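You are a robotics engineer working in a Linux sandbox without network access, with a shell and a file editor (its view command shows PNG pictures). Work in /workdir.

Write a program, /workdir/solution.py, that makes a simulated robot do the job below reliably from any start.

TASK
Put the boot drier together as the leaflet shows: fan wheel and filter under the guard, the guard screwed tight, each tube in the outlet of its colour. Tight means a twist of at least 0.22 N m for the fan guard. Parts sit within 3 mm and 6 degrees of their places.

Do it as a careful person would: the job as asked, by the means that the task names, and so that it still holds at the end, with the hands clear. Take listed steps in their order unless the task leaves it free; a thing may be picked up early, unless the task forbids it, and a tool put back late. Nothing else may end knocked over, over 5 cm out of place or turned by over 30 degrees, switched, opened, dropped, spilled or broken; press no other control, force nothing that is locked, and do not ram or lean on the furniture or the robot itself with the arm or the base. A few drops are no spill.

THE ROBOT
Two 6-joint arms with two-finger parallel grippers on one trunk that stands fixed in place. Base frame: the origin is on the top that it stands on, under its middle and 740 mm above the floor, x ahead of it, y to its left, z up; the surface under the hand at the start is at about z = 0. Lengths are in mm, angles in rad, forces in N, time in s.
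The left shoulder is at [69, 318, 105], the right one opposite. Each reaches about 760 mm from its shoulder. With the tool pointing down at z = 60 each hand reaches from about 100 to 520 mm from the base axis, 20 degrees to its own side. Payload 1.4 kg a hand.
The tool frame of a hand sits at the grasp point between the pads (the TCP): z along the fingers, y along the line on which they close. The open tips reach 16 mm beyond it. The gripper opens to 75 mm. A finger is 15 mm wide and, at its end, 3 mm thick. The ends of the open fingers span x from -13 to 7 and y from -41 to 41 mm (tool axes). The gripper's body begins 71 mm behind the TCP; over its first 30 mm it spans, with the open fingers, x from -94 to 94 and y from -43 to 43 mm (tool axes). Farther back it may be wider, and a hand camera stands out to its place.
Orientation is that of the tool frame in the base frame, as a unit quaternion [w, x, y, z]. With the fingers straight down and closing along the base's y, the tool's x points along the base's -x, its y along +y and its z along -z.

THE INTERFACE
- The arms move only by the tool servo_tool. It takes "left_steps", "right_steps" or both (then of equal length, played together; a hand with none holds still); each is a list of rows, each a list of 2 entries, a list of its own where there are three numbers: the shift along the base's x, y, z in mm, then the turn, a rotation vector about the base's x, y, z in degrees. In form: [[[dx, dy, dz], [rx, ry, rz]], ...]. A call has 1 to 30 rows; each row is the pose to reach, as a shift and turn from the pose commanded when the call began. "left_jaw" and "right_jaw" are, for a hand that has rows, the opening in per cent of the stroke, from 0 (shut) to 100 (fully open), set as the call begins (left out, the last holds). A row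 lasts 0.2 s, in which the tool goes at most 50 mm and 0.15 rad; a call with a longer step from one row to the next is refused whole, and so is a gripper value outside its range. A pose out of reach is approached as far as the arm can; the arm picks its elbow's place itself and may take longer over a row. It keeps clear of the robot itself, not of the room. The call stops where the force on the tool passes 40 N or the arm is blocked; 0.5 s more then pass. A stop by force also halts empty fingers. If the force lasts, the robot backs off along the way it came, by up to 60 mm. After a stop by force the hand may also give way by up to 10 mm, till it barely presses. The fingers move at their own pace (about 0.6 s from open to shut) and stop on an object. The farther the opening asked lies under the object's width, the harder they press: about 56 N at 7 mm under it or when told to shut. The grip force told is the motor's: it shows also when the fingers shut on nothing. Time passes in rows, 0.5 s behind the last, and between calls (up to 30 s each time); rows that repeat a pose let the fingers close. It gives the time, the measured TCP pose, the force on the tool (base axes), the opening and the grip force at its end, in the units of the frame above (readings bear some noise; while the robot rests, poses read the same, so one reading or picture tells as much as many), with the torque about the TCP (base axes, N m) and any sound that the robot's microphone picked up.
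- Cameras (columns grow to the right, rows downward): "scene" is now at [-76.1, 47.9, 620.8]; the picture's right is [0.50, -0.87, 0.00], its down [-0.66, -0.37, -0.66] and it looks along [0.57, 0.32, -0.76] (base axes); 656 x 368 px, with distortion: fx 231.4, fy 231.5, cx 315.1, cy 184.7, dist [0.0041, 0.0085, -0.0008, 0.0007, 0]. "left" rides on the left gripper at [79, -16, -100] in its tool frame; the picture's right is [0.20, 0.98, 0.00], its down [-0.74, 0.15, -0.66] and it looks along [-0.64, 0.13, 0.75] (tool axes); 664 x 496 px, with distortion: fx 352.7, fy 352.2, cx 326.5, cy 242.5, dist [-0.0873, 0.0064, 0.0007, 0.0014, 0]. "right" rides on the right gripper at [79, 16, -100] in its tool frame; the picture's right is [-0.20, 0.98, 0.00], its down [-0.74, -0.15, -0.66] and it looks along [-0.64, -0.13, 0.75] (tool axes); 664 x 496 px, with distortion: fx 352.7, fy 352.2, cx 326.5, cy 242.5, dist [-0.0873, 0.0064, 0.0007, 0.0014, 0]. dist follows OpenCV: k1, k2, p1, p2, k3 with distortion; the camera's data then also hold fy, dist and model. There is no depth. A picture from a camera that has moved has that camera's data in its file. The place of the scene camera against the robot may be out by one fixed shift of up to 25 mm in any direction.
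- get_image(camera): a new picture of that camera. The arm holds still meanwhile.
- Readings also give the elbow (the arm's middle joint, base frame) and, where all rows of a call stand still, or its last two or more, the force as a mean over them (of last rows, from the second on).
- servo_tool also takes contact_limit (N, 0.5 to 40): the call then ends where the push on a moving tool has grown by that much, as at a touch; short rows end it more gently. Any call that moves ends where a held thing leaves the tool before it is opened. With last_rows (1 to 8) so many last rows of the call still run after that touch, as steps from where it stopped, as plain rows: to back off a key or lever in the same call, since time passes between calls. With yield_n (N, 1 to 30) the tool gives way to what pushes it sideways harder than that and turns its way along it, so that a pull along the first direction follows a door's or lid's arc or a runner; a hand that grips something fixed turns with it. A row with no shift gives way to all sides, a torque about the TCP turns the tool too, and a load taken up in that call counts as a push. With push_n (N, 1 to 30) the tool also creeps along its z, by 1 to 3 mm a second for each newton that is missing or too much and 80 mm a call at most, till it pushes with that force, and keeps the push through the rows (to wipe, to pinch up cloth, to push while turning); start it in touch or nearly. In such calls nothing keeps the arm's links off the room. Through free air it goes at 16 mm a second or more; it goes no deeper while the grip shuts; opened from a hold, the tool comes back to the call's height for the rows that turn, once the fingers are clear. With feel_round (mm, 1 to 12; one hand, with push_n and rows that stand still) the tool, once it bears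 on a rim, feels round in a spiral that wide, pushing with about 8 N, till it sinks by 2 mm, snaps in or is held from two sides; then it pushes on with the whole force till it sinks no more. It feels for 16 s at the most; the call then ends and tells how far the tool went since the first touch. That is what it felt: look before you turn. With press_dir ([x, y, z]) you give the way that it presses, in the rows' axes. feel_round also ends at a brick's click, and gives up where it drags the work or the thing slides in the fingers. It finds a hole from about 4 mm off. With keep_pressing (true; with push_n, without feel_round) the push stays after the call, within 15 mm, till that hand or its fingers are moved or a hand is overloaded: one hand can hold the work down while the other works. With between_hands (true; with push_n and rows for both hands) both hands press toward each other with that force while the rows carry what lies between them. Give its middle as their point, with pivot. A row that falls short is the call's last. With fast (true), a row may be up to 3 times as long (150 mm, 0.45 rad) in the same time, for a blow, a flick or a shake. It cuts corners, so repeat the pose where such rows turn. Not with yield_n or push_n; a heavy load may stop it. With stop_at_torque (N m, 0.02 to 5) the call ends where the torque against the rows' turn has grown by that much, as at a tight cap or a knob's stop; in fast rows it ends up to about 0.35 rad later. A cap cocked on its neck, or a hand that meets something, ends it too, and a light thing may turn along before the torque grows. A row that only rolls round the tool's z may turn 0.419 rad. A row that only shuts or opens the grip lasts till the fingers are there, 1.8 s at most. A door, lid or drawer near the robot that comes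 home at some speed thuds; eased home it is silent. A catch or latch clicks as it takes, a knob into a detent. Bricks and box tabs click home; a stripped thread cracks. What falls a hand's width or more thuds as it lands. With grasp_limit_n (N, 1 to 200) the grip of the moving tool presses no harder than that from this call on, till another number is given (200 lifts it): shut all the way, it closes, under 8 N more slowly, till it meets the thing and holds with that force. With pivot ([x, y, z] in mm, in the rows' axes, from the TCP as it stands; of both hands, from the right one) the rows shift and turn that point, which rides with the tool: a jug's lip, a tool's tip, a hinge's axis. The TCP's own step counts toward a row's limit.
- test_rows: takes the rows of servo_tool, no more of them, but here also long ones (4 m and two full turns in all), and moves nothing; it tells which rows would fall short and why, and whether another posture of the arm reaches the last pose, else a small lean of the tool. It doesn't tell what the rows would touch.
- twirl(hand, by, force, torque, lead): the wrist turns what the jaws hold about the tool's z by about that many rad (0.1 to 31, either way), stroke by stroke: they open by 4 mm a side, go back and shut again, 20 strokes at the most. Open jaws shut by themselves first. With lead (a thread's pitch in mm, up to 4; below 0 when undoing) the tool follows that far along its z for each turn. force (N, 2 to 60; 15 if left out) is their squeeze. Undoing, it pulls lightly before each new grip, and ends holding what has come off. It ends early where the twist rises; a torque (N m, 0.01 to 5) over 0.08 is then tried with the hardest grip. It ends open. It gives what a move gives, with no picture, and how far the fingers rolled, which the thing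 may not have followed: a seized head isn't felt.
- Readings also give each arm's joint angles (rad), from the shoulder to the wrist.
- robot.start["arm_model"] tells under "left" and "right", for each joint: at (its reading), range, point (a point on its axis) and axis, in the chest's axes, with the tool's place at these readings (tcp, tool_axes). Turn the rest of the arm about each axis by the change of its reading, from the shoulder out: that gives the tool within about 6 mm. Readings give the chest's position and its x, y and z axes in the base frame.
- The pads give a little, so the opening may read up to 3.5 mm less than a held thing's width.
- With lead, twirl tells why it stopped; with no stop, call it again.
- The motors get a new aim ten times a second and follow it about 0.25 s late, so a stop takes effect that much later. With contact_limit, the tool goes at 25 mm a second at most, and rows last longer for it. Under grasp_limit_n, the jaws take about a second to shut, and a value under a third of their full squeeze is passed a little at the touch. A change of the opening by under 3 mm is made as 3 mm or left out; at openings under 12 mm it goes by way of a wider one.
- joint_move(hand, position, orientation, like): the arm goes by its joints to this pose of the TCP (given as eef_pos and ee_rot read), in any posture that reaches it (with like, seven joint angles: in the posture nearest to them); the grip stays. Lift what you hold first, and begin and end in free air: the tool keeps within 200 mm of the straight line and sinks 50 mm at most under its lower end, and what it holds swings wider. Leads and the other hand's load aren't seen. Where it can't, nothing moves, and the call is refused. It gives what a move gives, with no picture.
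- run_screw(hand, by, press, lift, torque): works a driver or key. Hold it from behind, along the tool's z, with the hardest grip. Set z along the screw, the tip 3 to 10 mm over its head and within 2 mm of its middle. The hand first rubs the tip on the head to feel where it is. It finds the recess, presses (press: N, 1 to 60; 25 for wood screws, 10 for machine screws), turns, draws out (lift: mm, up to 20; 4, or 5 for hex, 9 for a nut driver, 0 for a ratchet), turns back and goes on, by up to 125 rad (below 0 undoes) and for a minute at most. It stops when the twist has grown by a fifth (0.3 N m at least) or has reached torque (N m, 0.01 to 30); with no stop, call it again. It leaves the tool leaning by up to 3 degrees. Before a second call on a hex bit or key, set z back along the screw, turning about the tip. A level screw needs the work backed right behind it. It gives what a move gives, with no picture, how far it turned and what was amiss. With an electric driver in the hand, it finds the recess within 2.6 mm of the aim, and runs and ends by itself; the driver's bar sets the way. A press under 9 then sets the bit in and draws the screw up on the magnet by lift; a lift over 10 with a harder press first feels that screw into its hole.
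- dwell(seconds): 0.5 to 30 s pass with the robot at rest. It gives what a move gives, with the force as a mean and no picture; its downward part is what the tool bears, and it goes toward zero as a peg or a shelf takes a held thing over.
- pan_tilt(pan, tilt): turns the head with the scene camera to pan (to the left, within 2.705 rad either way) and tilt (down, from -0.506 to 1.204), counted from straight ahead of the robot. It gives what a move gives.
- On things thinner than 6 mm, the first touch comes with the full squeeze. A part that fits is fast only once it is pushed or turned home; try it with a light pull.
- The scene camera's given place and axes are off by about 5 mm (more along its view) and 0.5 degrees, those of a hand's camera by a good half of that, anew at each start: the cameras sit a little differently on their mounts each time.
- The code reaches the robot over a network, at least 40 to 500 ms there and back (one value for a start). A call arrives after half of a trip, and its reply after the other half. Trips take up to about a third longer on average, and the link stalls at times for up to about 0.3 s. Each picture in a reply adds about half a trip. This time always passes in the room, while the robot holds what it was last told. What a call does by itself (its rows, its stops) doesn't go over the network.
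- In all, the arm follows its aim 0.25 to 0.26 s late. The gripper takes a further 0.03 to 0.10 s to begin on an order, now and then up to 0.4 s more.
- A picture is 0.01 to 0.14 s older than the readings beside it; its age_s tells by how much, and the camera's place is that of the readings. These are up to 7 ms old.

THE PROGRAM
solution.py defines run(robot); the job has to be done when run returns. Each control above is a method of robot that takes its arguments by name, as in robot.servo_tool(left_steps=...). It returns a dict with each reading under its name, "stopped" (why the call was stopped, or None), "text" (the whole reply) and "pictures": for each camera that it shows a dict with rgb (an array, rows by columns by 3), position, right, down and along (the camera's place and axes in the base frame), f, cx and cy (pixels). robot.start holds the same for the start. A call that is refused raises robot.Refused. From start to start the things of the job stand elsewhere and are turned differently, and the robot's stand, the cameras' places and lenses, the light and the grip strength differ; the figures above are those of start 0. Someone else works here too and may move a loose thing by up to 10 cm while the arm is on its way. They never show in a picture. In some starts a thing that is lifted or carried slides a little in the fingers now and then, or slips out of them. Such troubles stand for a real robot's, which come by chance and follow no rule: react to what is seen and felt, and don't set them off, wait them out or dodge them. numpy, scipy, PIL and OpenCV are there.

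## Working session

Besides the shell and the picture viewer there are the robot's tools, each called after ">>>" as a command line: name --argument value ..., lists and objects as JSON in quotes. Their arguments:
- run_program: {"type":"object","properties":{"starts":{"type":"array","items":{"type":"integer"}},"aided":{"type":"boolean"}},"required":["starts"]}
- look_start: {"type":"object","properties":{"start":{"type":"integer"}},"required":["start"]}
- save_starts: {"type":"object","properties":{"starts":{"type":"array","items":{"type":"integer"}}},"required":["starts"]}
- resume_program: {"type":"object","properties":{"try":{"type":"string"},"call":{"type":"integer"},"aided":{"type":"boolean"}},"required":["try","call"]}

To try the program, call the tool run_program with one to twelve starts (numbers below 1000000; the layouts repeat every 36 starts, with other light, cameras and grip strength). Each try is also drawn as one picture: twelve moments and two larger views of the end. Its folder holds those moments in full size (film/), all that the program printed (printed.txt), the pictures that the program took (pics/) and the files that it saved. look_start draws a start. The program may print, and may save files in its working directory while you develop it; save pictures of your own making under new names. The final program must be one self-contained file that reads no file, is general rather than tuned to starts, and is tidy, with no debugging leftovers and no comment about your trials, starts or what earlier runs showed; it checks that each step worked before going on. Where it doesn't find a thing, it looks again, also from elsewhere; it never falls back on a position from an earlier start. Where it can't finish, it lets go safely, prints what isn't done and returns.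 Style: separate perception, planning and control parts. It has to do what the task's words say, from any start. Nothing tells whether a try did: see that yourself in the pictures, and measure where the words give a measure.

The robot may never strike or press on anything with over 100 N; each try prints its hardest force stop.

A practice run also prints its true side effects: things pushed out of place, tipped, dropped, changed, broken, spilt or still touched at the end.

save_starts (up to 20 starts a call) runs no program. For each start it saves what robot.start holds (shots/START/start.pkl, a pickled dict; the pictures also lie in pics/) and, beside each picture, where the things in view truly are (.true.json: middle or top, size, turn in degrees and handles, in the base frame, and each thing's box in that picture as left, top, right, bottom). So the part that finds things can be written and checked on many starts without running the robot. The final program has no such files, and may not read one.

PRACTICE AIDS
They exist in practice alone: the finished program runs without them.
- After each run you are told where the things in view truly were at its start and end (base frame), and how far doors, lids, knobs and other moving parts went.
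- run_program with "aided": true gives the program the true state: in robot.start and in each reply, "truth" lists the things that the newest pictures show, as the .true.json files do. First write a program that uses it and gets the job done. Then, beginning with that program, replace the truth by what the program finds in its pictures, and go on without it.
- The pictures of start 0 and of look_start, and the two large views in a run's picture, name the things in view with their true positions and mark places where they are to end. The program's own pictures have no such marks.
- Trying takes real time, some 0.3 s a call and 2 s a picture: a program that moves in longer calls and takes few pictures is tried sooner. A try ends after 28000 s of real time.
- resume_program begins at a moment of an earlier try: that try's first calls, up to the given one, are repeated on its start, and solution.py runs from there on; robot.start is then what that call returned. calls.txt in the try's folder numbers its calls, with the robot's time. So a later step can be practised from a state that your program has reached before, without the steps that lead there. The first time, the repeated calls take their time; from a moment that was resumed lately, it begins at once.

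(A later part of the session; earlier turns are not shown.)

```bash
cd /workdir && for s in 101 103 105 107 97 76; do echo "#### $s"; grep -E "^(==|  DROP|  truth|  found|  regrasp|  mispl|!!|[0-9]+ pic|[A-Za-z]*Error)" runs/025_start$s/notes.txt | awk '/^[0-9]+ pic/{n=$1;next} {print "@" n, $0}' | tr -s ' ' | sed 's/\.0\([],)]\)/\1/g' | awk '/DROP/{on=1} on' | cut -c1-170 | head -48; done
```

```text
#### 101
@63 DROP air filter [354.4 334.8 36.2]
@63 !! MISHAP the held thing has left the tool
@77 found [355.5 335.7 0.5] [-0. -0. 1.]
@77 truth ([356, 335, 6], 0) est [355.5 335.7 6.5] 0.27
@77 == air filter cost 1.36 tilt 20.00 h 20.31
@100 == fan guard cost 1.35 tilt 10.00 h 18.39
@112 DROP fan guard [313.5 255.3 90. ]
@112 !! MISHAP the held thing has left the tool
@163 found [315. 257.8 18.2] [-0. -0. -1.]
@163 truth ([316, 257, 10], 0) est [314.9 257.7 8.9] 179.44
@163 regrasp to [321.4 348.8 29.9] [1. 0. 0.]
@163 == fan guard cost 3.62 tilt 150.00 h 0.93
@185 truth ([327, 343, 29], 90) est [327.1 345.4 29.7] 89.66
@185 !! MISHAP the hand cannot get at the fan guard
@190 truth ([327, 343, 29], 90) est [327.1 345.4 29.6] 89.66
@190 !! MISHAP the hand cannot get at the fan guard
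@195 truth ([327, 343, 29], 90) est [327.2 345.4 29.6] 89.68
@195 !! MISHAP the hand cannot get at the fan guard
@200 truth ([327, 343, 29], 90) est [327.2 345.5 29.6] 89.67
@200 !! MISHAP the hand cannot get at the fan guard
@205 truth ([327, 343, 29], 90) est [327.2 345.5 29.5] 89.68
@205 !! MISHAP the hand cannot get at the fan guard
@210 truth ([327, 343, 29], 90) est [327.2 345.5 29.5] 89.68
@210 !! MISHAP the hand cannot get at the fan guard
#### 103
@59 DROP air filter [429.4 235.3 78. ]
@59 !! MISHAP the held thing has left the tool
@130 !! MISHAP the air filter is nowhere to be seen
@130 truth ([429, 234, 73], 6) est [425.7 235.3 6. ] 0.00
@197 found [445.1 241.5 57.7] [ 0. 0. -1.]
@197 truth ([429, 234, 73], 6) est [445.1 241.7 51.7] 178.71
@197 !! MISHAP the hand cannot get at the air filter
@214 found [448.6 237.8 58.2] [ 0. 0. -1.]
@214 truth ([429, 234, 73], 6) est [448.6 238. 52.2] 178.46
@214 !! MISHAP the hand cannot get at the air filter
@240 found [432.5 226.1 75.3] [ 1. 0. -0.1]
@240 truth ([429, 234, 73], 6) est [438.4 226.3 74.9] 93.27
@240 !! MISHAP the hand cannot get at the air filter
@247 truth ([429, 234, 73], 6) est [438.4 226.3 74.9] 93.49
@247 !! MISHAP the hand cannot get at the air filter
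@252 truth ([429, 234, 73], 6) est [438.4 226.3 74.9] 93.60
@252 !! MISHAP the hand cannot get at the air filter
#### 105
@36 DROP fan wheel [401.4 319.3 107.5]
@36 !! MISHAP the held thing has left the tool
@50 found [401. 320.6 -0.4] [0. 0. 1.]
@50 truth ([400, 320, 10], 0) est [401. 320.7 9.6] 0.79
@50 == fan wheel cost 1.09 tilt 25.00 h 26.47
@75 == air filter cost 1.40 tilt 15.00 h 20.61
@88 DROP air filter [428.8 235.6 87.3]
@88 !! MISHAP the held thing has left the tool
@138 found [436.8 233.3 52.4] [0.2 0. 1. ]
@138 truth ([429, 235, 73], 10) est [437.8 233.5 58.3] 9.76
@138 == air filter cost 1.04 tilt 20.00 h 20.31
@141 !! MISHAP the air filter is not where it was
@155 found [436.6 233.7 52.8] [0.1 0. 1. ]
@155 truth ([429, 235, 73], 10) est [437.5 233.9 58.7] 8.69
@155 == air filter cost 1.28 tilt 10.00 h 20.83
@158 !! MISHAP the air filter is not where it was
@175 found [435.1 239.2 53.3] [0.1 0. 1. ]
@175 truth ([429, 235, 73], 10) est [435.7 239.3 59.3] 5.96
@175 == air filter cost 1.43 tilt 20.00 h 20.31
@178 !! MISHAP the air filter is not where it was
@192 found [437.5 233.3 53.3] [0.1 0. 1. ]
@192 truth ([429, 235, 73], 10) est [438.3 233.4 59.2] 7.28
@192 == air filter cost 1.29 tilt 20.00 h 20.31
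@211 !! MISHAP a move was refused: row 1 steps farther than a row can; nothing moved
@232 !! MISHAP the blower base is not where it was
@252 !! MISHAP the blower base is not where it was
@252 !! MISHAP there is no room to put the air filter down
@252 !! MISHAP there is no room to put the air filter down
@252 !! MISHAP there is no room to put the air filter down
@252 !! MISHAP there is no room to put the air filter down
@252 !! MISHAP there is no room to put the air filter down
@252 !! MISHAP there is no room to put the air filter down
@252 !! MISHAP there is no room to put the air filter down
#### 107
@55 DROP fan wheel [431.8 235. 100.9]
@55 !! MISHAP the held thing has left the tool
@69 found [433.2 236. 44.6] [0. 0. 1.]
@69 truth ([432, 234, 55], 0) est [433.3 236. 54.6] 0.91
@69 == fan wheel cost 1.81 tilt 25.00 h 26.47
@96 == air filter cost 1.39 tilt 5.00 h 20.96
@123 == fan guard cost 1.34 tilt 10.00 h 18.39
@223 == charcoal pot cost 0.98 tilt 15.00 h 30.76
@248 == charcoal pot cost 1.61 tilt 25.00 h 30.34
@262 DROP charcoal pot [334.4 189.8 88. ]
@262 !! MISHAP the held thing has left the tool
@288 found [173.7 252.5 12. ] [-0.8 0.5 0. ]
@288 truth ([161, 255, 12], 90) ([485, 333, 60], 0) est [160.9 260.4 12.4] 88.35
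@288 regrasp to [234.7 316.2 12. ] [0.5 0.9 0. ]
@288 == charcoal pot cost 3.17 tilt 120.00 h 9.75
@310 truth ([243, 320, 12], 90) ([485, 333, 60], 0) est [243.9 326.2 12.1] 89.92
@310 == charcoal pot cost 2.86 tilt 55.00 h 28.02
@335 == glove tube cost 0.31 tilt 35.00 h 53.28
@349 DROP glove tube [553.4 496.4 93.3]
@349 !! MISHAP the held thing has left the tool
@363 found [491.8 437.3 15.7] [ 0.8 0.7 -0. ]
@363 truth ([613, 580, 45], 0) ([515, 459, 14], 90) est [518.4 460. 15.3] 90.65
@363 == glove tube cost 0.55 tilt 45.00 h 52.83
@389 regrasp to [207.2 329.2 14.9] [1. 0. 0.]
@389 == glove tube cost 3.60 tilt 90.00 h 35.00
@412 truth ([549, 314, 80], 0) ([242, 319, 14], 90) est [241.6 325.9 14.7] 90.46
@412 == glove tube cost 1.89 tilt 80.00 h 63.39
@436 == boot tube cost 0.40 tilt 40.00 h 68.06
@461 == boot tube cost 0.64 tilt 55.00 h 67.29
@488 truth ([219, 79, 42], 0) ([150, 67, 42], 0) est [145.7 73.8 41.5] 0.56
@488 == glove nozzle cost 0.52 tilt 30.00 h 42.06
@499 DROP glove nozzle [544. 317.3 174. ]
@499 !! MISHAP the held thing has left the tool
@540 found [551. 330.5 12.4] [ 0.3 0.9 -0.1]
@540 truth ([219, 79, 42], 0) ([557, 368, 14], 103) est [562.4 364. 9.5] 94.80
@540 == glove nozzle cost 0.64 tilt 30.00 h 42.06
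@551 DROP glove nozzle [395.3 132.4 186.4]
@551 !! MISHAP the held thing has left the tool
@577 found [509.7 -58.7 22.6] [-0.9 0.4 -0.2]
@577 truth ([489, -46, 14], 103) ([557, 368, 14], 103) est [479.1 -43.1 13.8] 104.30
@622 found [549.7 332.9 12.4] [ 0.4 0.9 -0.1]
@622 truth ([489, -46, 14], 103) ([557, 368, 14], 103) est [562.7 365.8 10. ] 93.91
@622 regrasp to [242.2 293.7 16.4] [ 0. 1. -0.]
@622 == glove nozzle cost 3.48 tilt 70.00 h 29.46
@622 !! MISHAP the arm finds no free way
@666 found [549.7 333.1 12.4] [ 0.4 0.9 -0.1]
@666 truth ([489, -46, 14], 103) ([557, 368, 14], 103) est [562.7 366. 10.1] 93.72
@666 regrasp to [242.2 293.7 16.4] [ 0. 1. -0.]
#### 97
@377 DROP glove nozzle [ 628.5 -398.8 122.1]
@377 !! MISHAP the held thing has left the tool
@391 found [ 505.1 -455. 22.4] [-1. -0.1 -0.2]
@391 truth ([323, -87, 135], 0) ([470, -458, 14], 103) est [ 470.5 -458.1 14.7] 102.53
@391 regrasp to [ 347.4 -393.1 16.4] [ 0.5 0.9 -0. ]
@391 == glove nozzle cost 1.53 tilt 90.00 h 25.87
@464 !! MISHAP the glove nozzle is nowhere to be seen
@464 truth ([323, -87, 135], 0) ([366, -359, 14], 103) est [ 365.2 -362.4 15.7] 91.15
@493 found [ 350.6 -391.4 16.5] [ 0.4 0.9 -0. ]
@493 truth ([323, -87, 135], 0) ([366, -359, 14], 103) est [ 364.9 -358.9 16.5] 90.06
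@493 == glove nozzle cost 2.54 tilt 90.00 h 27.00
@496 !! MISHAP the glove nozzle is not where it was
@552 found [ 354.1 -391.4 16.6] [ 0.3 0.9 -0. ]
@552 truth ([323, -87, 135], 0) ([366, -359, 14], 103) est [ 365.2 -357.7 15.8] 91.29
@552 == glove nozzle cost 2.91 tilt 80.00 h 28.39
@555 !! MISHAP the glove nozzle is not where it was
@562 truth ([323, -87, 135], 0) ([366, -359, 14], 103) est [ 365.1 -358.5 15.8] 91.17
@562 == glove nozzle cost 3.24 tilt 90.00 h 27.00
@565 !! MISHAP the glove nozzle is not where it was
@570 truth ([323, -87, 135], 0) ([366, -359, 14], 103) est [ 365.2 -359.7 15.9] 91.04
@570 == glove nozzle cost 3.33 tilt 90.00 h 27.00
@573 !! MISHAP the glove nozzle is not where it was
@578 truth ([323, -87, 135], 0) ([366, -359, 14], 103) est [ 365.1 -360. 15.8] 91.01
@578 == glove nozzle cost 3.38 tilt 75.00 h 29.07
@581 !! MISHAP the glove nozzle is not where it was
#### 76
@81 DROP fan guard [ 355.5 -296. 13. ]
@81 !! MISHAP the held thing has left the tool
@91 !! MISHAP the fan guard stays on the rim
@107 truth ([229, -255, 10], 0) est [ 230.7 -257.5 9.3] 1.00
@107 == fan guard cost 1.48 tilt 5.00 h 18.47
@209 == charcoal pot cost 0.80 tilt 20.00 h 30.58
@233 == charcoal pot cost 0.92 tilt 5.00 h 30.97
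@256 == glove tube cost 0.04 tilt 20.00 h 53.76
@281 == glove tube cost 0.05 tilt 20.00 h 53.76
@306 == boot tube cost 0.12 tilt 20.00 h 68.76
@333 == boot tube cost 0.13 tilt 15.00 h 68.86
@357 == glove nozzle cost 0.59 tilt 35.00 h 41.73
@380 == glove nozzle cost 0.78 tilt 45.00 h 40.95
@407 == boot nozzle cost 0.56 tilt 50.00 h 47.86
@429 == boot nozzle cost 0.85 tilt 60.00 h 47.00
```

```bash
cd /workdir && cat build.py && wc -l src/*.py && cat src/70_job.py
```

```text
import glob,sys
src=''.join(open(f).read() for f in sorted(glob.glob('/workdir/src/[1-8]*.py')))
if 'final' in sys.argv: src=''.join(l for l in src.splitlines(True) if '# DEV' not in l)
else:
    for f in sys.argv[1:]: src+='\n'+open(f).read()
    src+=open('/workdir/dev/hook.py').read()
compile(src,'solution.py','exec');open('/workdir/solution.py','w').write(src);print(len(src.splitlines()),'lines')
   156 src/10_geometry.py
   179 src/20_solids.py
   129 src/25_things.py
   104 src/27_body.py
   186 src/30_view.py
   114 src/33_search.py
   277 src/35_track.py
   266 src/40_world.py
   355 src/50_plan.py
   124 src/60_control.py
   480 src/70_job.py
  2370 total

# ======================================================================================
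# Skills: moving about, looking for things and handling them
# ======================================================================================


class Scout:
    """Moves the working arm through free air and looks for things."""

    DRAWN_IN, LEANING_OUT = (-0.25, 1.3, 1.3, 0, 0), (0.25, 0.7, 1.4, 0, 0)
    BASE_VIEWS = ((0, 290, 0, 15), (-60, 260, 35, 15), (60, 260, -35, 15),
                  (0, 230, 0, 35), (90, 190, 25, 5), (-90, 190, -25, 5))

    def __init__(self, robot):
        self.robot, start = robot, robot.start
        arms = {}
        for name in HANDS:
            tool = pose(np.array(start["arm_model"][name]["tool_axes"]).T, start[name + "_eef_pos"])
            arms[name] = ArmModel(name, inverse(tool) @ View(start["pictures"][name]).told)
        hands = {name: Hand(robot, arms[name]) for name in HANDS}
        self.world = World(arms, {name: hands[name].q for name in HANDS})
        self.first_view = view = self.world.scene_view(start["pictures"]["scene"])
        finds = Pattern(BASE).search(view, turned(pose()), np.zeros(2), 900)
        self.middle = finds[0][1][:3, 3] if finds else view.on_level(view.centre, 0)[0]
        name = min(HANDS, key=lambda name: length(self.middle - arm_foot(name)))
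        self.hand, self.planner = hands[name], Planner(self.world, name)

    def picture(self, camera):
        self.hand.come_to_rest()
        return self.robot.get_image(camera=camera)["pictures"][camera]

    def view(self):
        return self.world.hand_view(self.picture(self.hand.name), self.hand.name, self.hand.width)

    def look(self):
        """Takes a picture with the hand camera; returns the things that show where they should."""
        world, load = self.world, self.world.load
        for wary in (True, False):
            view = self.view()
            if load:
                if self.hand.empty:
                    raise Mishap(f"the {load.thing.kind.name} has slipped out")
                load.measured = world.measure_load(view, self.hand.name)
            seen = world.observe(view, self.hand.name, wary)
            if seen is not None:
                return seen

    def reach(self, q, width=None):
        """Goes to a posture, if there is one and a free way to it."""
        hand = self.hand
        route = None if q is None else self.planner.route(hand.q, q, max(width or 0, hand.width))
        if route:
            hand.follow(route, None if self.world.load else width)
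        return bool(route)

    def go(self, tool, width=None):
        if not self.reach(self.planner.posture_near(tool), width):
            raise Mishap("the arm finds no free way")

    def glide(self, *tools, pace=15.0):
        """Goes straight through free air to the first of some tool poses that the arm gets near."""
        for tool in tools:
            q = self.planner.posture_near(tool)
            if q is not None:
                return self.hand.steer(forward(self.hand.name, q), pace)

    def face(self, point, distance, swing=0, tilt=5, clearance=20.0):
        """Turns the hand camera on a point if it can; swing and tilt are wishes in degrees."""
        q = self.planner.viewpoint(point, distance, swing * DEG, tilt * DEG, clearance)
        return self.reach(q, 75.0)

    def withdraw(self):
        self.reach(np.r_[bearing(self.hand.name, self.middle), self.DRAWN_IN], 75.0)

    def overview(self, earlier=()):
        """A scene view without the arm, from pictures with it swung high to either side."""
        hand, views, inward = self.hand, list(earlier), MIRROR[self.hand.name]
        postures = (np.r_[bearing(hand.name, self.middle) - inward * 0.8, self.DRAWN_IN],
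                    np.r_[inward * 1.1, self.LEANING_OUT])
        for q in sorted(postures, key=lambda q: abs(q[0] - hand.q[0])):
            if self.planner.clearance(q, 75.0, self.world.load) > 20:
                self.reach(q, 75.0)
            self.world.postures[hand.name] = hand.q
            views.insert(0, self.world.scene_view(self.picture("scene")))
        return merged(views)

    def get_bearings(self):
        """Finds the things, and the errors of the arm and its camera."""
        world, hand, views = self.world, self.hand, []
        self.glide(shifted(hand.tool, (340 - hand.tool[2, 3]) * UP), pace=25)
        world.survey(self.overview([self.first_view]))
        if world.unfound():
            world.survey(self.overview())
        if not world.things:
            raise Mishap("the blower base is nowhere to be seen")
        for along, distance, swing, tilt in self.BASE_VIEWS:
            if self.face(apply(world.base.frame, (along, -20, DECK)), distance, swing, tilt):
                picture = self.picture(hand.name)
                views.append(View(picture))
                if len(views) in (1, 3):
                    hand.arm.mount = find_camera_mount(views, hand.arm.told_mount, hand.width)
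                world.observe(world.hand_view(picture, hand.name, hand.width), hand.name)
                if world.unfound():
                    world.survey(world.scene_view(self.picture("scene")))
        note("  bearings", _errors(self))  # DEV
        if world.base not in world.seen_closely:
            self.relocate(world.base)
            raise Mishap("the hand camera does not find the blower base")

    def inspect(self, part, right=lambda part: True):
        """Looks at a part from one side after another; False if no look at it shows it right."""
        seen = missed = False
        for swing in (0, 45, -45):
            if self.face(part.middle, 185, swing, clearance=12):
                if part in self.look():
                    if right(part):
                        return True
                    seen = True
                missed |= part in self.world.missed
        if missed and not seen:
            self.world.seen_closely.discard(part)
        if not (seen or missed): note("  UNCHECKED")  # DEV
        return not (seen or missed)

    def relocate(self, carrier):
        """Looks whether the base or a rack has been moved."""
        self.world.resurvey(self.overview(), carrier)
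        for distance in (290, 230):
            if self.face(carrier.middle, distance, tilt=15):
                self.look()

    def find(self, part):
        """Looks for a part: where it should be, then where its carrier is, then all round."""
        world = self.world
        if part in world.things and self.face(part.middle, 220, tilt=15) and part in self.look():
            return
        if part.carrier:
            world.jolt(part, 6.0)
            if self.inspect(part):
                return
            self.relocate(part.root)
            if self.inspect(part):
                return
        world.forget(part)
        for spot in self._search_spots(part):
            if self.face(spot, 270):
                for frame in world.sightings(self.view(), part)[:1]:
                    if self.face(Thing(part.kind, frame).middle, 190):
                        if world.seek(self.view(), part) and self.inspect(part):
                            note("  found", part.foot, part.axis)  # DEV
                            return
                        world.forget(part)
        raise Mishap(f"the {part.kind.name} is nowhere to be seen")

    def _search_spots(self, part):
        yield part.middle * (1, 1, 0)
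        for frame in self.world.sightings(self.overview(), part)[:3]:
            yield Thing(part.kind, frame).middle
        yield from self.world.base.foot + 190 * compass(np.arange(6) * np.pi / 3)


class Fitter(Scout):
    """Takes parts up, puts them into their seats and turns them."""

    TIGHT = 0.55  # N m, with room for the friction in the reading

    def fetch(self, parts, seat):
        """Takes up the one of some parts that is easiest to bring to the seat."""
        world, planner = self.world, self.planner
        for _ in range(4):
            for part in parts:
                if part not in world.things or part not in world.seen_closely:
                    self.find(part)
            grasps = [grasp for grasp in (planner.grasp(part, seat) for part in parts) if grasp]
            if grasps:
                return self.pick(min(grasps, key=lambda grasp: grasp.cost))
            grasp, frame = planner.regrasp(parts[0], seat)
            if grasp is None:
                break
            note("  regrasp to", frame[:3, 3], frame[:3, 2])  # DEV
            self.pick(grasp)
            self.put_down([frame])
        world.seen_closely.difference_update(parts)
        raise Mishap(f"the hand cannot get at the {seat.kind.name}")

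    def grip(self, grasp):
        """Shuts the fingers on a part; returns how they hold it."""
        part, hand, world = grasp.part, self.hand, self.world
        self.go(backed_off(grasp.tool, 40), opening_for(grasp.width))
        world.jolt(part, 1.5)
        self.look()
        if part in world.missed:
            world.seen_closely.discard(part)
            raise Mishap(f"the {part.kind.name} is not where it was")
        self.glide(backed_off(grasp.tool, 28))
        hand.slide(grasp.tool, contact_limit=20)
        self.look()
        hand.settle(grasp.tool, (1.0, 1.2, 1.3))
        if length(difference(hand.tool, grasp.tool)[:3]) > 8:
            raise Mishap(f"the arm stops short of the {part.kind.name}")
        hand.shut(40)
        if abs(hand.width - grasp.width + 1.5) > 4:
            world.seen_closely.discard(part)
            raise Mishap(f"the fingers missed the {part.kind.name}")
        return Load(part, squared_up(inverse(hand.tool) @ part.frame), grasp.width)

    def pick(self, grasp):
        note("==", grasp.part.kind.name, "cost", grasp.cost, "tilt", 180 - lean(grasp.in_part) / DEG, "h", grasp.in_part[2, 3])  # DEV
        self.world.load, lift = self.grip(grasp), free_lift(grasp.part)
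        self.world.take_out(grasp.part)
        self.hand.slide(shifted(self.hand.tool, UP * lift), pace=6)
        self.look()

    def let_go(self, part):
        """Opens the fingers and draws them back from a part."""
        hand = self.hand
        hand.open(hand.width + (6 if part.kind is WHEEL else 15))
        up = shifted(hand.tool, 20 * UP)
        self.glide(up if part.kind is WHEEL else backed_off(hand.tool, 30), up, pace=8)

    def put_down(self, frames):
        """Sets the load down on the table, at the first of some frames that the arm can."""
        world, part = self.world, self.world.load.thing
        for frame in frames:
            tool = self.planner.set_down(world.load, frame)
            if tool is not None and self.reach(self.planner.posture(shifted(tool, 20 * UP))):
                self.hand.slide(tool, pace=3)
                self.hand.bear([(tool, -force * UP) for force in (1, 2, 2, 1)], world.load.foot)
                world.load, part.frame = None, frame
                world.enter_loose(part)
                world.seen_closely.discard(part)
                self.let_go(part)
                return
        raise Mishap(f"there is no room to put the {part.kind.name} down")

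    def depth(self, seat):
        """How far the load's foot is above its home."""
        return seat.offset(apply(self.hand.tool, self.world.load.foot))[2]

    def line_up(self, seat):
        """Brings the load over its seat; returns how it is to go in."""
        hand, world, load = self.hand, self.world, self.world.load
        entry = self.planner.entry(seat, load)
        if entry is None:
            load.measured = False
            raise Mishap(f"the hand cannot bring the {seat.kind.name} to its place")
        self.go(entry.above(entry.HOVER))
        drier = set(world.family(world.base))
        for _ in range(3):
            before = entry.above(4)
            if not drier & set(self.look()) and drier & world.missed:
                self.relocate(world.base)
                raise Mishap("the blower base is not where it was")
            hand.settle(entry.above(4), (2, 1, 2) if entry.cant else (0.7, 0.7, 1.5), load.foot)
            if length(difference(entry.above(4), before)[:3]) < 2.5:
                break
        note("  entry", entry.cant / DEG, entry.way @ hand.tool[:3, :3], self.depth(seat))  # DEV
        return entry

    def insert(self, seat):
        """Puts the load into its seat and presses it home."""
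        hand, entered = self.hand, seat.mouth - seat.home - 2.2
        entry = self.line_up(seat)
        foot = self.world.load.foot
        hand.bear(entry.sweep(), foot)
        note("  sw", self.depth(seat))  # DEV
        if self.depth(seat) > entered:
            hand.stir(5)
            note("  STIRRED", self.depth(seat), _true(self, seat))  # DEV
        if self.depth(seat) > max(entered, 5.0):
            seat.misses += 1
            raise Mishap(f"the {seat.kind.name} stays on the rim")
        for force in (7, 12):
            hand.bear(entry.press(seat.home + self.depth(seat), force), foot)
            note("  pr", self.depth(seat), _true(self, seat))  # DEV
            if self.depth(seat) < 2.5:
                return
            hand.stir(3)

    def leave(self, seat):
        """Leaves the load in its seat, and checks that it sits there."""
        world, part = self.world, self.world.load.thing
        world.load, seat.part = None, part
        part.frame, part.carrier = seat.frame(seat.home), seat.host
        world.jolt(seat.host, 1.5)
        world.enter_on(part, [0.8, 0.8, 2.0, 2 * DEG, 2 * DEG, 0])
        self.let_go(part)
        if not self.inspect(part, seat.holds):
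            note("  misplaced", seat.offset(part.foot), lean(part.frame) / DEG, _true(self, seat))  # DEV
            seat.misses += 1
            raise Mishap(f"the {seat.kind.name} does not sit in its place")
        note("  placed", seat.offset(part.foot), lean(part.frame) / DEG, _true(self, seat))  # DEV

    def screw(self, seat, most, sense=1):
        """Turns the guard in, or with sense -1 out, by up to most, with new grips between.

        Returns whether it has ended because the twist stayed up.
        """
        hand, guard = self.hand, seat.part
        grasp = self.planner.grasp(guard, seat)
        if grasp is None:
            raise Mishap("the hand cannot get at the fan guard")
        foot = self.grip(grasp).foot
        axis = pose(at=guard.foot)
        hold = pose(turn_between(guard.axis, UP)) @ inverse(axis) @ grasp.tool
        last, first = self.planner.turning_range(axis, hold)[::sense]
        lowest = seat.frame(GUARD_TIGHT)[2, 3] - axis[2, 3]
        angle, wound, twists = 0.0, 0.0, [0.0, 0.0]

        def rows(angles, force):
            sunk = shifted(axis, UP * max(-sense * wound * THREAD_LEAD, lowest))
            return [(sunk @ pose(rot_z(a)) @ hold, -force * UP) for a in angles]

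        note("  range", last, first)  # DEV
        while min(twists[-2:]) < self.TIGHT and wound < most:
            step = 0.025 if twists[-1] > 0.35 else 0.14 if seat.wound > 10 else 0.42
            if sense * (angle - last) < step:
                hand.relax()
                hand.open(75.0)
                hand.bear(rows(np.linspace(angle, first, 30), 0), foot)
                hand.shut(40)
                angle = first
            angles = np.linspace(angle, angle - sense * step, int(step / 0.11) + 2)
            hand.bear(rows(angles[1:], 2.5), foot)
            angle, wound, seat.wound = angles[-1], wound + step, seat.wound + sense * step
            guard.frame = seat.frame(max(GUARD_LOOSE - max(seat.wound, 0) * THREAD_LEAD, GUARD_TIGHT))
            twists.append(hand.twist)
        note("  wound", wound, twists[-4:], max(twists[:-8] or [0]))  # DEV
        hand.relax()
        self.world.jolt(guard, 8.0)
        self.world.enter_on(guard, [0.3, 0.3, 2.5, 2 * DEG, 2 * DEG, 0])
        self.let_go(guard)
        return min(twists[-2:]) >= self.TIGHT

    def recover(self):
        """Gets the hand free after a mishap."""
        hand, world = self.hand, self.world
        self.planner.troubles.append(hand.q)
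        world.jolt(world.base, 3.0)
        hand.relax()
        if world.load and hand.empty:
            world.load.thing.frame = pose(at=hand.tool[:3, 3] * (1, 1, 0))
            world.load = None
        if not world.load:
            hand.open(hand.width + 10)
        if self.planner.clearance(hand.q, hand.width, world.load) < 10:
            self.glide(shifted(hand.tool, 25 * UP), pace=6)


# ======================================================================================
# The job
# ======================================================================================


class Assembly:
    """Takes the leaflet's steps in their order, and checks each before the next."""

    TRIES = 7
    PARTS = (WHEEL, FILTER, GUARD, POT, POT, GLOVE_TUBE, GLOVE_TUBE, BOOT_TUBE, BOOT_TUBE,
             GLOVE_NOZZLE, GLOVE_NOZZLE, BOOT_NOZZLE, BOOT_NOZZLE)

    def __init__(self, robot):
        self.fitter = Fitter(robot)
        self.world = self.fitter.world
        self.parts, self.filled, self.tight = [], [], False

    def persist(self, step, *arguments):
        """Tries a step till it works, freeing the hand after each mishap."""
        for attempt in range(1, self.TRIES + 1):
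            try:
                if attempt > 1 and self.world.things:
                    self.fitter.recover()
                return step(*arguments)
            except Mishap:
                if attempt == self.TRIES:
                    raise

    def take_stock(self):
        """Lists the parts, and the spots of table that will come free."""
        world = self.world
        self.parts = [thing for thing in world.things if thing.kind.grips]
        spots = [part.foot * (1, 1, 0) for part in self.parts if not part.carrier]
        self.fitter.planner.spots = [(a + b) / 2 for a, b
                                     in itertools.combinations_with_replacement(spots, 2)]
        for kind in set(self.PARTS):
            missing = self.PARTS.count(kind) - len(world.all_of(kind))
            self.parts += [Thing(kind, world.base.frame) for _ in range(missing)]

    def put_aside(self):
        self.fitter.put_down(self.fitter.planner.resting_places(self.world.load.thing))

    def put_in(self, seat):
        fitter, world = self.fitter, self.world
        if world.load and not world.load.measured:
            self.put_aside()
        if not world.load:
            used = [other.part for other in self.filled]
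            spare = [part for part in self.parts if part.kind is seat.kind and part not in used]
            fitter.fetch([seat.part] if seat.part else spare, seat)
        fitter.insert(seat)
        fitter.leave(seat)

    def tighten(self, seat):
        """Screws the guard tight; if it binds early, undoes it and seats it anew."""
        fitter, guard = self.fitter, seat.part

        def down(_):
            return seat.holds(guard) and (seat.wound > 9 or seat.offset(guard.foot)[2] < -3.5)

        if guard not in self.world.seen_closely and not fitter.inspect(guard):
            fitter.relocate(self.world.base)
        if not fitter.screw(seat, 25):
            raise Mishap("the fan guard does not get tight")
        self.tight = fitter.inspect(guard, down)
        note("  tightened", self.tight, seat.offset(guard.foot), lean(guard.frame) / DEG, _true(self, seat))  # DEV
        if not self.tight:
            fitter.screw(seat, seat.wound + 1, -1)
            seat.wound = 0.0
            self.persist(self.put_in, seat)
            raise Mishap("the fan guard was askew on its thread")

    def fill(self, seat):
        self.persist(self.put_in, seat)
        self.filled.append(seat)
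        return seat

    def check(self):
        """Looks once more at the parts that carry nothing, and puts back any that has come out."""
        for seat in list(self.filled):
            if seat.kind in (POT, GLOVE_NOZZLE, BOOT_NOZZLE):
                if not self.persist(self.fitter.inspect, seat.part, seat.holds):
                    note("  recheck", seat.kind.name, seat.offset(seat.part.foot), _true(self, seat))  # DEV
                    self.filled.remove(seat)
                    self.fill(seat)

    def assemble(self):
        self.persist(self.fitter.get_bearings)
        self.take_stock()
        base, rim = self.world.base, WELL_TOP
        self.fill(Seat(WHEEL, base, WELL_AT, rim, SHAFT_TOP, DECK, 0))
        self.fill(Seat(FILTER, base, WELL_AT, rim, rim, rim - 4, 3 * DEG))
        thread = self.fill(Seat(GUARD, base, WELL_AT, rim + 8, rim + 8, GUARD_LOOSE, -3 * DEG))
        self.persist(self.tighten, thread)
        for at in SOCKETS_AT:
            self.fill(Seat(POT, base, at, SOCKET_TOP, SOCKET_TOP, DECK, 8 * DEG))
        tubes = [self.fill(Seat(kind, base, at, OUTLET_TOP, OUTLET_TOP, DECK, 8 * DEG)).part
                 for kind, places in ((GLOVE_TUBE, GLOVE_OUTLETS_AT), (BOOT_TUBE, BOOT_OUTLETS_AT))
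                 for at in places]
        for tube in tubes:
            kind, top = GLOVE_NOZZLE if tube.kind is GLOVE_TUBE else BOOT_NOZZLE, tube.kind.height
            self.fill(Seat(kind, tube, (0, 0), top, top, top - 16, 8 * DEG, top / 30))
        self.check()

    def clear_hand(self):
        if self.world.load:
            self.put_aside()
        self.fitter.withdraw()

    def undone(self):
        left = list(self.PARTS)
        for seat in self.filled:
            left.remove(seat.kind)
        return [kind.name for kind in left] + ([] if self.tight else ["tightening the guard"])

    def run(self):
        try:
            self.assemble()
        except Mishap as mishap:
            print(f"Stopped because {mishap}. Not done: {', '.join(self.undone()) or 'last check'}.")
            if self.world.things:
                with contextlib.suppress(Mishap):
                    self.fitter.recover()
        try:
            self.persist(self.clear_hand)
        except Mishap as mishap:
            print(f"The hand could not be cleared because {mishap}.")


def run(robot):
    Assembly(robot).run()
```

```bash
cd /workdir && cat src/40_world.py
```

```text
# ======================================================================================
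# Perception: what is known about the room
# ======================================================================================


class HeadError:
    """How far the scene camera is off its told pose."""

    def __init__(self):
        self.step = np.zeros(6)

    @staticmethod
    def prior():
        return independent(np.repeat([14.0, 0.7 * DEG], 3))

    def nudge(self, step):
        self.step += step


class Load:
    """A thing in the hand; in_tool is its pose in the tool's frame."""

    def __init__(self, thing, in_tool, width):
        self.thing, self.in_tool, self.as_taken, self.width = thing, in_tool, in_tool, width
        self.measured = True

    @property
    def foot(self):
        return self.in_tool[:3, 3]

    def tool_for(self, foot, axis, rotation):
        """The tool pose nearest to a rotation that gives the load this foot and axis."""
        rot = turn_between(rotation @ self.in_tool[:3, 2], axis) @ rotation
        return pose(rot, foot - rot @ self.foot)


class World:
    """The things and the arms, as the pictures so far have shown them."""

    WANTED = (BASE, LEAFLET, TUBE_BOARD, NOZZLE_HOLDER, WHEEL, FILTER, POT, POT, GUARD)
    ON_CARRIER = np.array([0.7, 0.7, 0.3, 1.2 * DEG, 1.2 * DEG, 0])
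    LOOSE = np.array([3, 3, 0.5, 1.5 * DEG, 1.5 * DEG, 6 * DEG])
    ASKEW = np.array([8, 8, 8, 15 * DEG, 15 * DEG, 15 * DEG])
    SIGHT = 430.0

    def __init__(self, arms, postures):
        self.arms, self.postures = arms, postures
        self.things, self.load = [], None
        self.seen_closely, self.missed, self.lost = set(), set(), set()
        self.head, self.belief = HeadError(), Belief()
        for item in (self.head, *arms.values()):
            self.belief.enter(item, item.prior())

    def all_of(self, kind):
        return [thing for thing in self.things if thing.kind is kind]

    @property
    def base(self):
        return self.all_of(BASE)[0]

    def unfound(self):
        return [kind for k, kind in enumerate(self.WANTED)
                if len(self.all_of(kind)) <= self.WANTED[:k].count(kind)]

    def family(self, thing):
        """The thing and all that it carries."""
        return [thing] + [member for other in self.things if other.carrier is thing
                          for member in self.family(other)]

    def pieces(self, ignoring=()):
        return [piece for thing in self.things if thing not in ignoring for piece in thing.pieces()]

    def doubt(self, thing):
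        """The margin to keep from a thing for not knowing its place well."""
        if thing in self.seen_closely:
            return 0.0
        return 10.0 if self.seen_closely else 25.0

    def arm_pieces(self, hand, width=75.0):
        arm, q = self.arms[hand], self.postures[hand]
        return link_pieces(hand, q) + hand_pieces(arm.tool(q), width, arm.mount)

    def scene_view(self, picture):
        view = View(picture)
        view.frame = nudged(view.told, self.head.step)
        for solid, frame in self.arm_pieces("left") + self.arm_pieces("right"):
            view.cover(apply(frame, solid.corners), 3)
        for solid in MOUNTINGS:
            view.cover(solid.corners, 6)
        view.balance(view.project(TABLE_POINTS))
        return view

    def hand_view(self, picture, hand, width):
        view, arm = View(picture, shaded=True), self.arms[hand]
        q = self.postures[hand] = solve_joints(hand, view.told @ inverse(arm.told_mount))
        view.frame = arm.camera(q)
        for solid, frame in gripper_pieces(arm.tool(q), width):
            view.cover(apply(frame, solid.corners), 4)
        view.balance(view.project(TABLE_POINTS))
        return view

    def survey(self, view):
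        """Enters what a scene picture shows of the things that have not been found yet."""
        view.cover_things(self.things)
        for kind in self.unfound():
            rests, near, within = turned(pose()), np.zeros(2), 900
            if kind is not BASE:
                if not self.things:
                    return
                near, within = self.base.foot, 550
            if kind is LEAFLET:
                rests = turned(pose(self.base.frame[:3, :3]), range(-24, 25, 8))
            elif kind.grips:
                rests = [pose()]
            finds = Pattern(kind, RACKED.get(kind, ())).search(view, rests, near, within)
            if finds and finds[0][0] > 0.42:
                thing = Thing(kind, finds[0][1])
                self._enter_from_scene(thing, view)
                for item, at in RACKED.get(kind, ()):
                    self.enter_on(Thing(item, thing.frame @ pose(at=at), thing), self.ON_CARRIER)
                view.cover_things(self.family(thing))

    def _enter_from_scene(self, thing, view):
        camera, pixel = view.frame, view.project(thing.middle)
        slopes = np.diag([0, 0, 0, 0, 0, 1.0])
        for k, step in enumerate(1e-3 * np.eye(6)):
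            slopes[:3, k] = (view.on_level(pixel, thing.middle[2], nudged(camera, step))
                             - view.on_level(pixel, thing.middle[2]))[0] / 1e-3
        self.things.append(thing)
        own = 8.0 if thing.kind is LEAFLET else 5.0
        self.belief.enter(thing, independent([own, own, 0.1, 0, 0, 3 * DEG]), self.head, slopes)

    def resurvey(self, view, carrier):
        """Follows the base or a rack, with all that is on it, to where a scene picture shows it."""
        family = self.family(carrier)
        pattern = Pattern(carrier.kind,
                          [(part.kind, local(carrier.frame, part.foot)) for part in family[1:]])
        rests = turned(pose(carrier.frame[:3, :3]), range(-40, 41, 10))
        for merit, frame in pattern.search(view, rests, carrier.foot, 160)[:1]:
            note("  resurvey", merit, pattern.merit(view, carrier.frame[None])[0], frame[:3, 3] - carrier.foot)  # DEV
            if merit > pattern.merit(view, carrier.frame[None])[0] + 0.2:
                move = frame @ inverse(carrier.frame)
                for thing in family:
                    thing.frame = move @ thing.frame
        self.jolt(carrier, 8.0)

    def enter_on(self, thing, spreads):
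        """Enters a thing that sits on its carrier and so shares the errors of that."""
        if thing not in self.things:
            self.things.append(thing)
        self.belief.enter(thing, independent(spreads), thing.carrier,
                          carried_along(thing.foot - thing.carrier.foot))

    def enter_loose(self, thing):
        self.lost.discard(thing)
        self.things.append(thing)
        self.belief.enter(thing, independent(self.LOOSE))

    def jolt(self, thing, shift):
        """Allows for the thing having slid on the table, with its carrier and its cargo."""
        self.belief.loosen(self.family(thing.root), np.array([shift, shift, 0, 0, 0, shift / 150]))

    def observe(self, view, hand, wary=False):
        """Corrects the arm and the things by a hand camera's picture, as Belief.update does."""
        arm, q = self.arms[hand], self.postures[hand]
        others = self.load.thing.pieces(arm.tool(q) @ self.load.in_tool) if self.load else []
        blockers = others + self.pieces()
        expected = []
        for thing in self.things:
            if (thing.kind.tracked and length(thing.middle - view.frame[:3, 3]) < self.SIGHT
                    and Outline(view, view.frame, thing.pieces(), blockers).share
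                    > (0.08 if thing.kind is BASE else 0.3)):
                expected.append(thing)
            else:
                others += thing.pieces()
        for wheel in self.all_of(WHEEL):
            if wheel in expected:
                self.belief.loosen([wheel], np.r_[0, 0, 0, 5 * DEG * abs(wheel.axis)])
        seen = self.belief.update(view, arm, q, expected, others, wary)
        if seen is not None:
            self.missed = set(expected) - set(seen)
            self.seen_closely.update(seen, (thing.carrier for thing in seen if thing.carrier))
        return seen

    def measure_load(self, view, hand):
        """Finds how the load sits in the fingers; False if the picture does not show it there."""
        load, tool = self.load, self.arms[hand].tool(self.postures[hand])
        thing, best = load.thing, 0.0
        for slack in (1, 4, 10):
            thing.frame = tool @ load.as_taken
            spreads = np.array([0.4 * slack, 0.5, 0.4 * slack, 1 * DEG, 2 * DEG * slack, 1 * DEG])
            slopes = (carried_along(thing.foot - apply(tool, 8 * UP))
                      @ np.kron(np.eye(2), tool[:3, :3]) * spreads)
            slopes = np.c_[slopes, np.kron(np.diag([1.5, 5 * DEG]), thing.axis[:, None])]
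            fit = LoadFit(view, [thing], np.pad(slopes @ slopes.T, (6, 0)))
            if fit.support > best + 0.05:
                best, load.in_tool = fit.support, inverse(tool) @ fit.frame(thing)
                if slack > 1:
                    load.as_taken = load.in_tool
            note("    slack", slack, fit.quality[thing].round(2).tolist())  # DEV
            if best > 0.9:
                break
        return best > 0

    def take_out(self, part):
        if part in self.things:
            self.things.remove(part)
        part.carrier = None

    def forget(self, part):
        """Gives up a part's place; the arm still keeps away from there till it is found."""
        self.take_out(part)
        self.seen_closely.discard(part)
        self.lost.add(part)

    def _supports(self):
        return [thing for thing in self.things if thing.kind is BASE or thing.kind in RACKED]

    def level_under(self, point):
        """The height of the table, deck or rack under a point."""
        slabs = [thing.pieces()[0] for thing in self._supports()]
        return max((slab.corners[:, 2].max() for slab, frame in slabs
                    if slab.distance(local(frame, (*point[:2], 5))) < 0), default=0.0)

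    def sightings(self, view, part):
        """Where a picture may show a forgotten part, as frames, the likeliest first."""
        if part.kind.colour != "dark":
            view.cover_things(thing for thing in self.things if thing.kind is part.kind)
        for solid, frame in self.base.pieces():
            if solid.colour == part.kind.colour:
                view.cover(apply(frame, solid.corners), 2)
        pattern, finds = Pattern(part.kind), []
        areas = [(self.level_under(thing.foot), thing.foot, thing.kind.radius)
                 for thing in self._supports()] + [(0.0, self.base.foot, 650)]
        for rest, (level, near, within) in itertools.product(part.kind.rests, areas):
            rests = turned(shifted(rest, level * UP), range(0, 360, 10 if lying(rest) else 360))
            finds += [(merit, frame) for merit, frame in pattern.search(view, rests, near, within)
                      if merit > 0.3 and self.level_under(Thing(part.kind, frame).middle) == level]
        return [frame for _, frame in sorted(finds, key=lambda find: -find[0])]

    def seek(self, view, part):
        """Enters a forgotten part again if a hand camera's picture shows it."""
        others, fits = self.pieces(), []
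        for frame in [part.frame] + self.sightings(view, part)[:6]:
            for spreads, handicap in ((self.LOOSE, 0.0), (self.ASKEW, 0.12)):
                guess = Thing(part.kind, frame)
                fit = Fit(view, [guess], np.pad(independent(spreads), (6, 0)), others)
                edges, colour = fit.quality[guess]
                if edges - handicap > 0.55 and colour > 0.4:
                    fits.append((edges - handicap + colour / 2 - lean(frame) / 50, fit.frame(guess)))
                note("    guess", frame[:3, 3], frame[:3, 2], fit.quality[guess].round(2).tolist())  # DEV
        if fits:
            part.frame = max(fits, key=lambda entry: entry[0])[1]
            self.enter_loose(part)
        return bool(fits)


def squared_up(in_tool):
    """A round thing's pose in the tool's frame once the pads have shut on it."""
    axis = in_tool[:3, 2]
    return pose(turn_between(axis, unit(axis * [1, 0, 1])) @ in_tool[:3, :3], in_tool[:3, 3] * [1, 0, 1])


TABLE_POINTS = np.array(list(itertools.product(range(0, 620, 12), range(-520, 520, 12), [0.0])))
```

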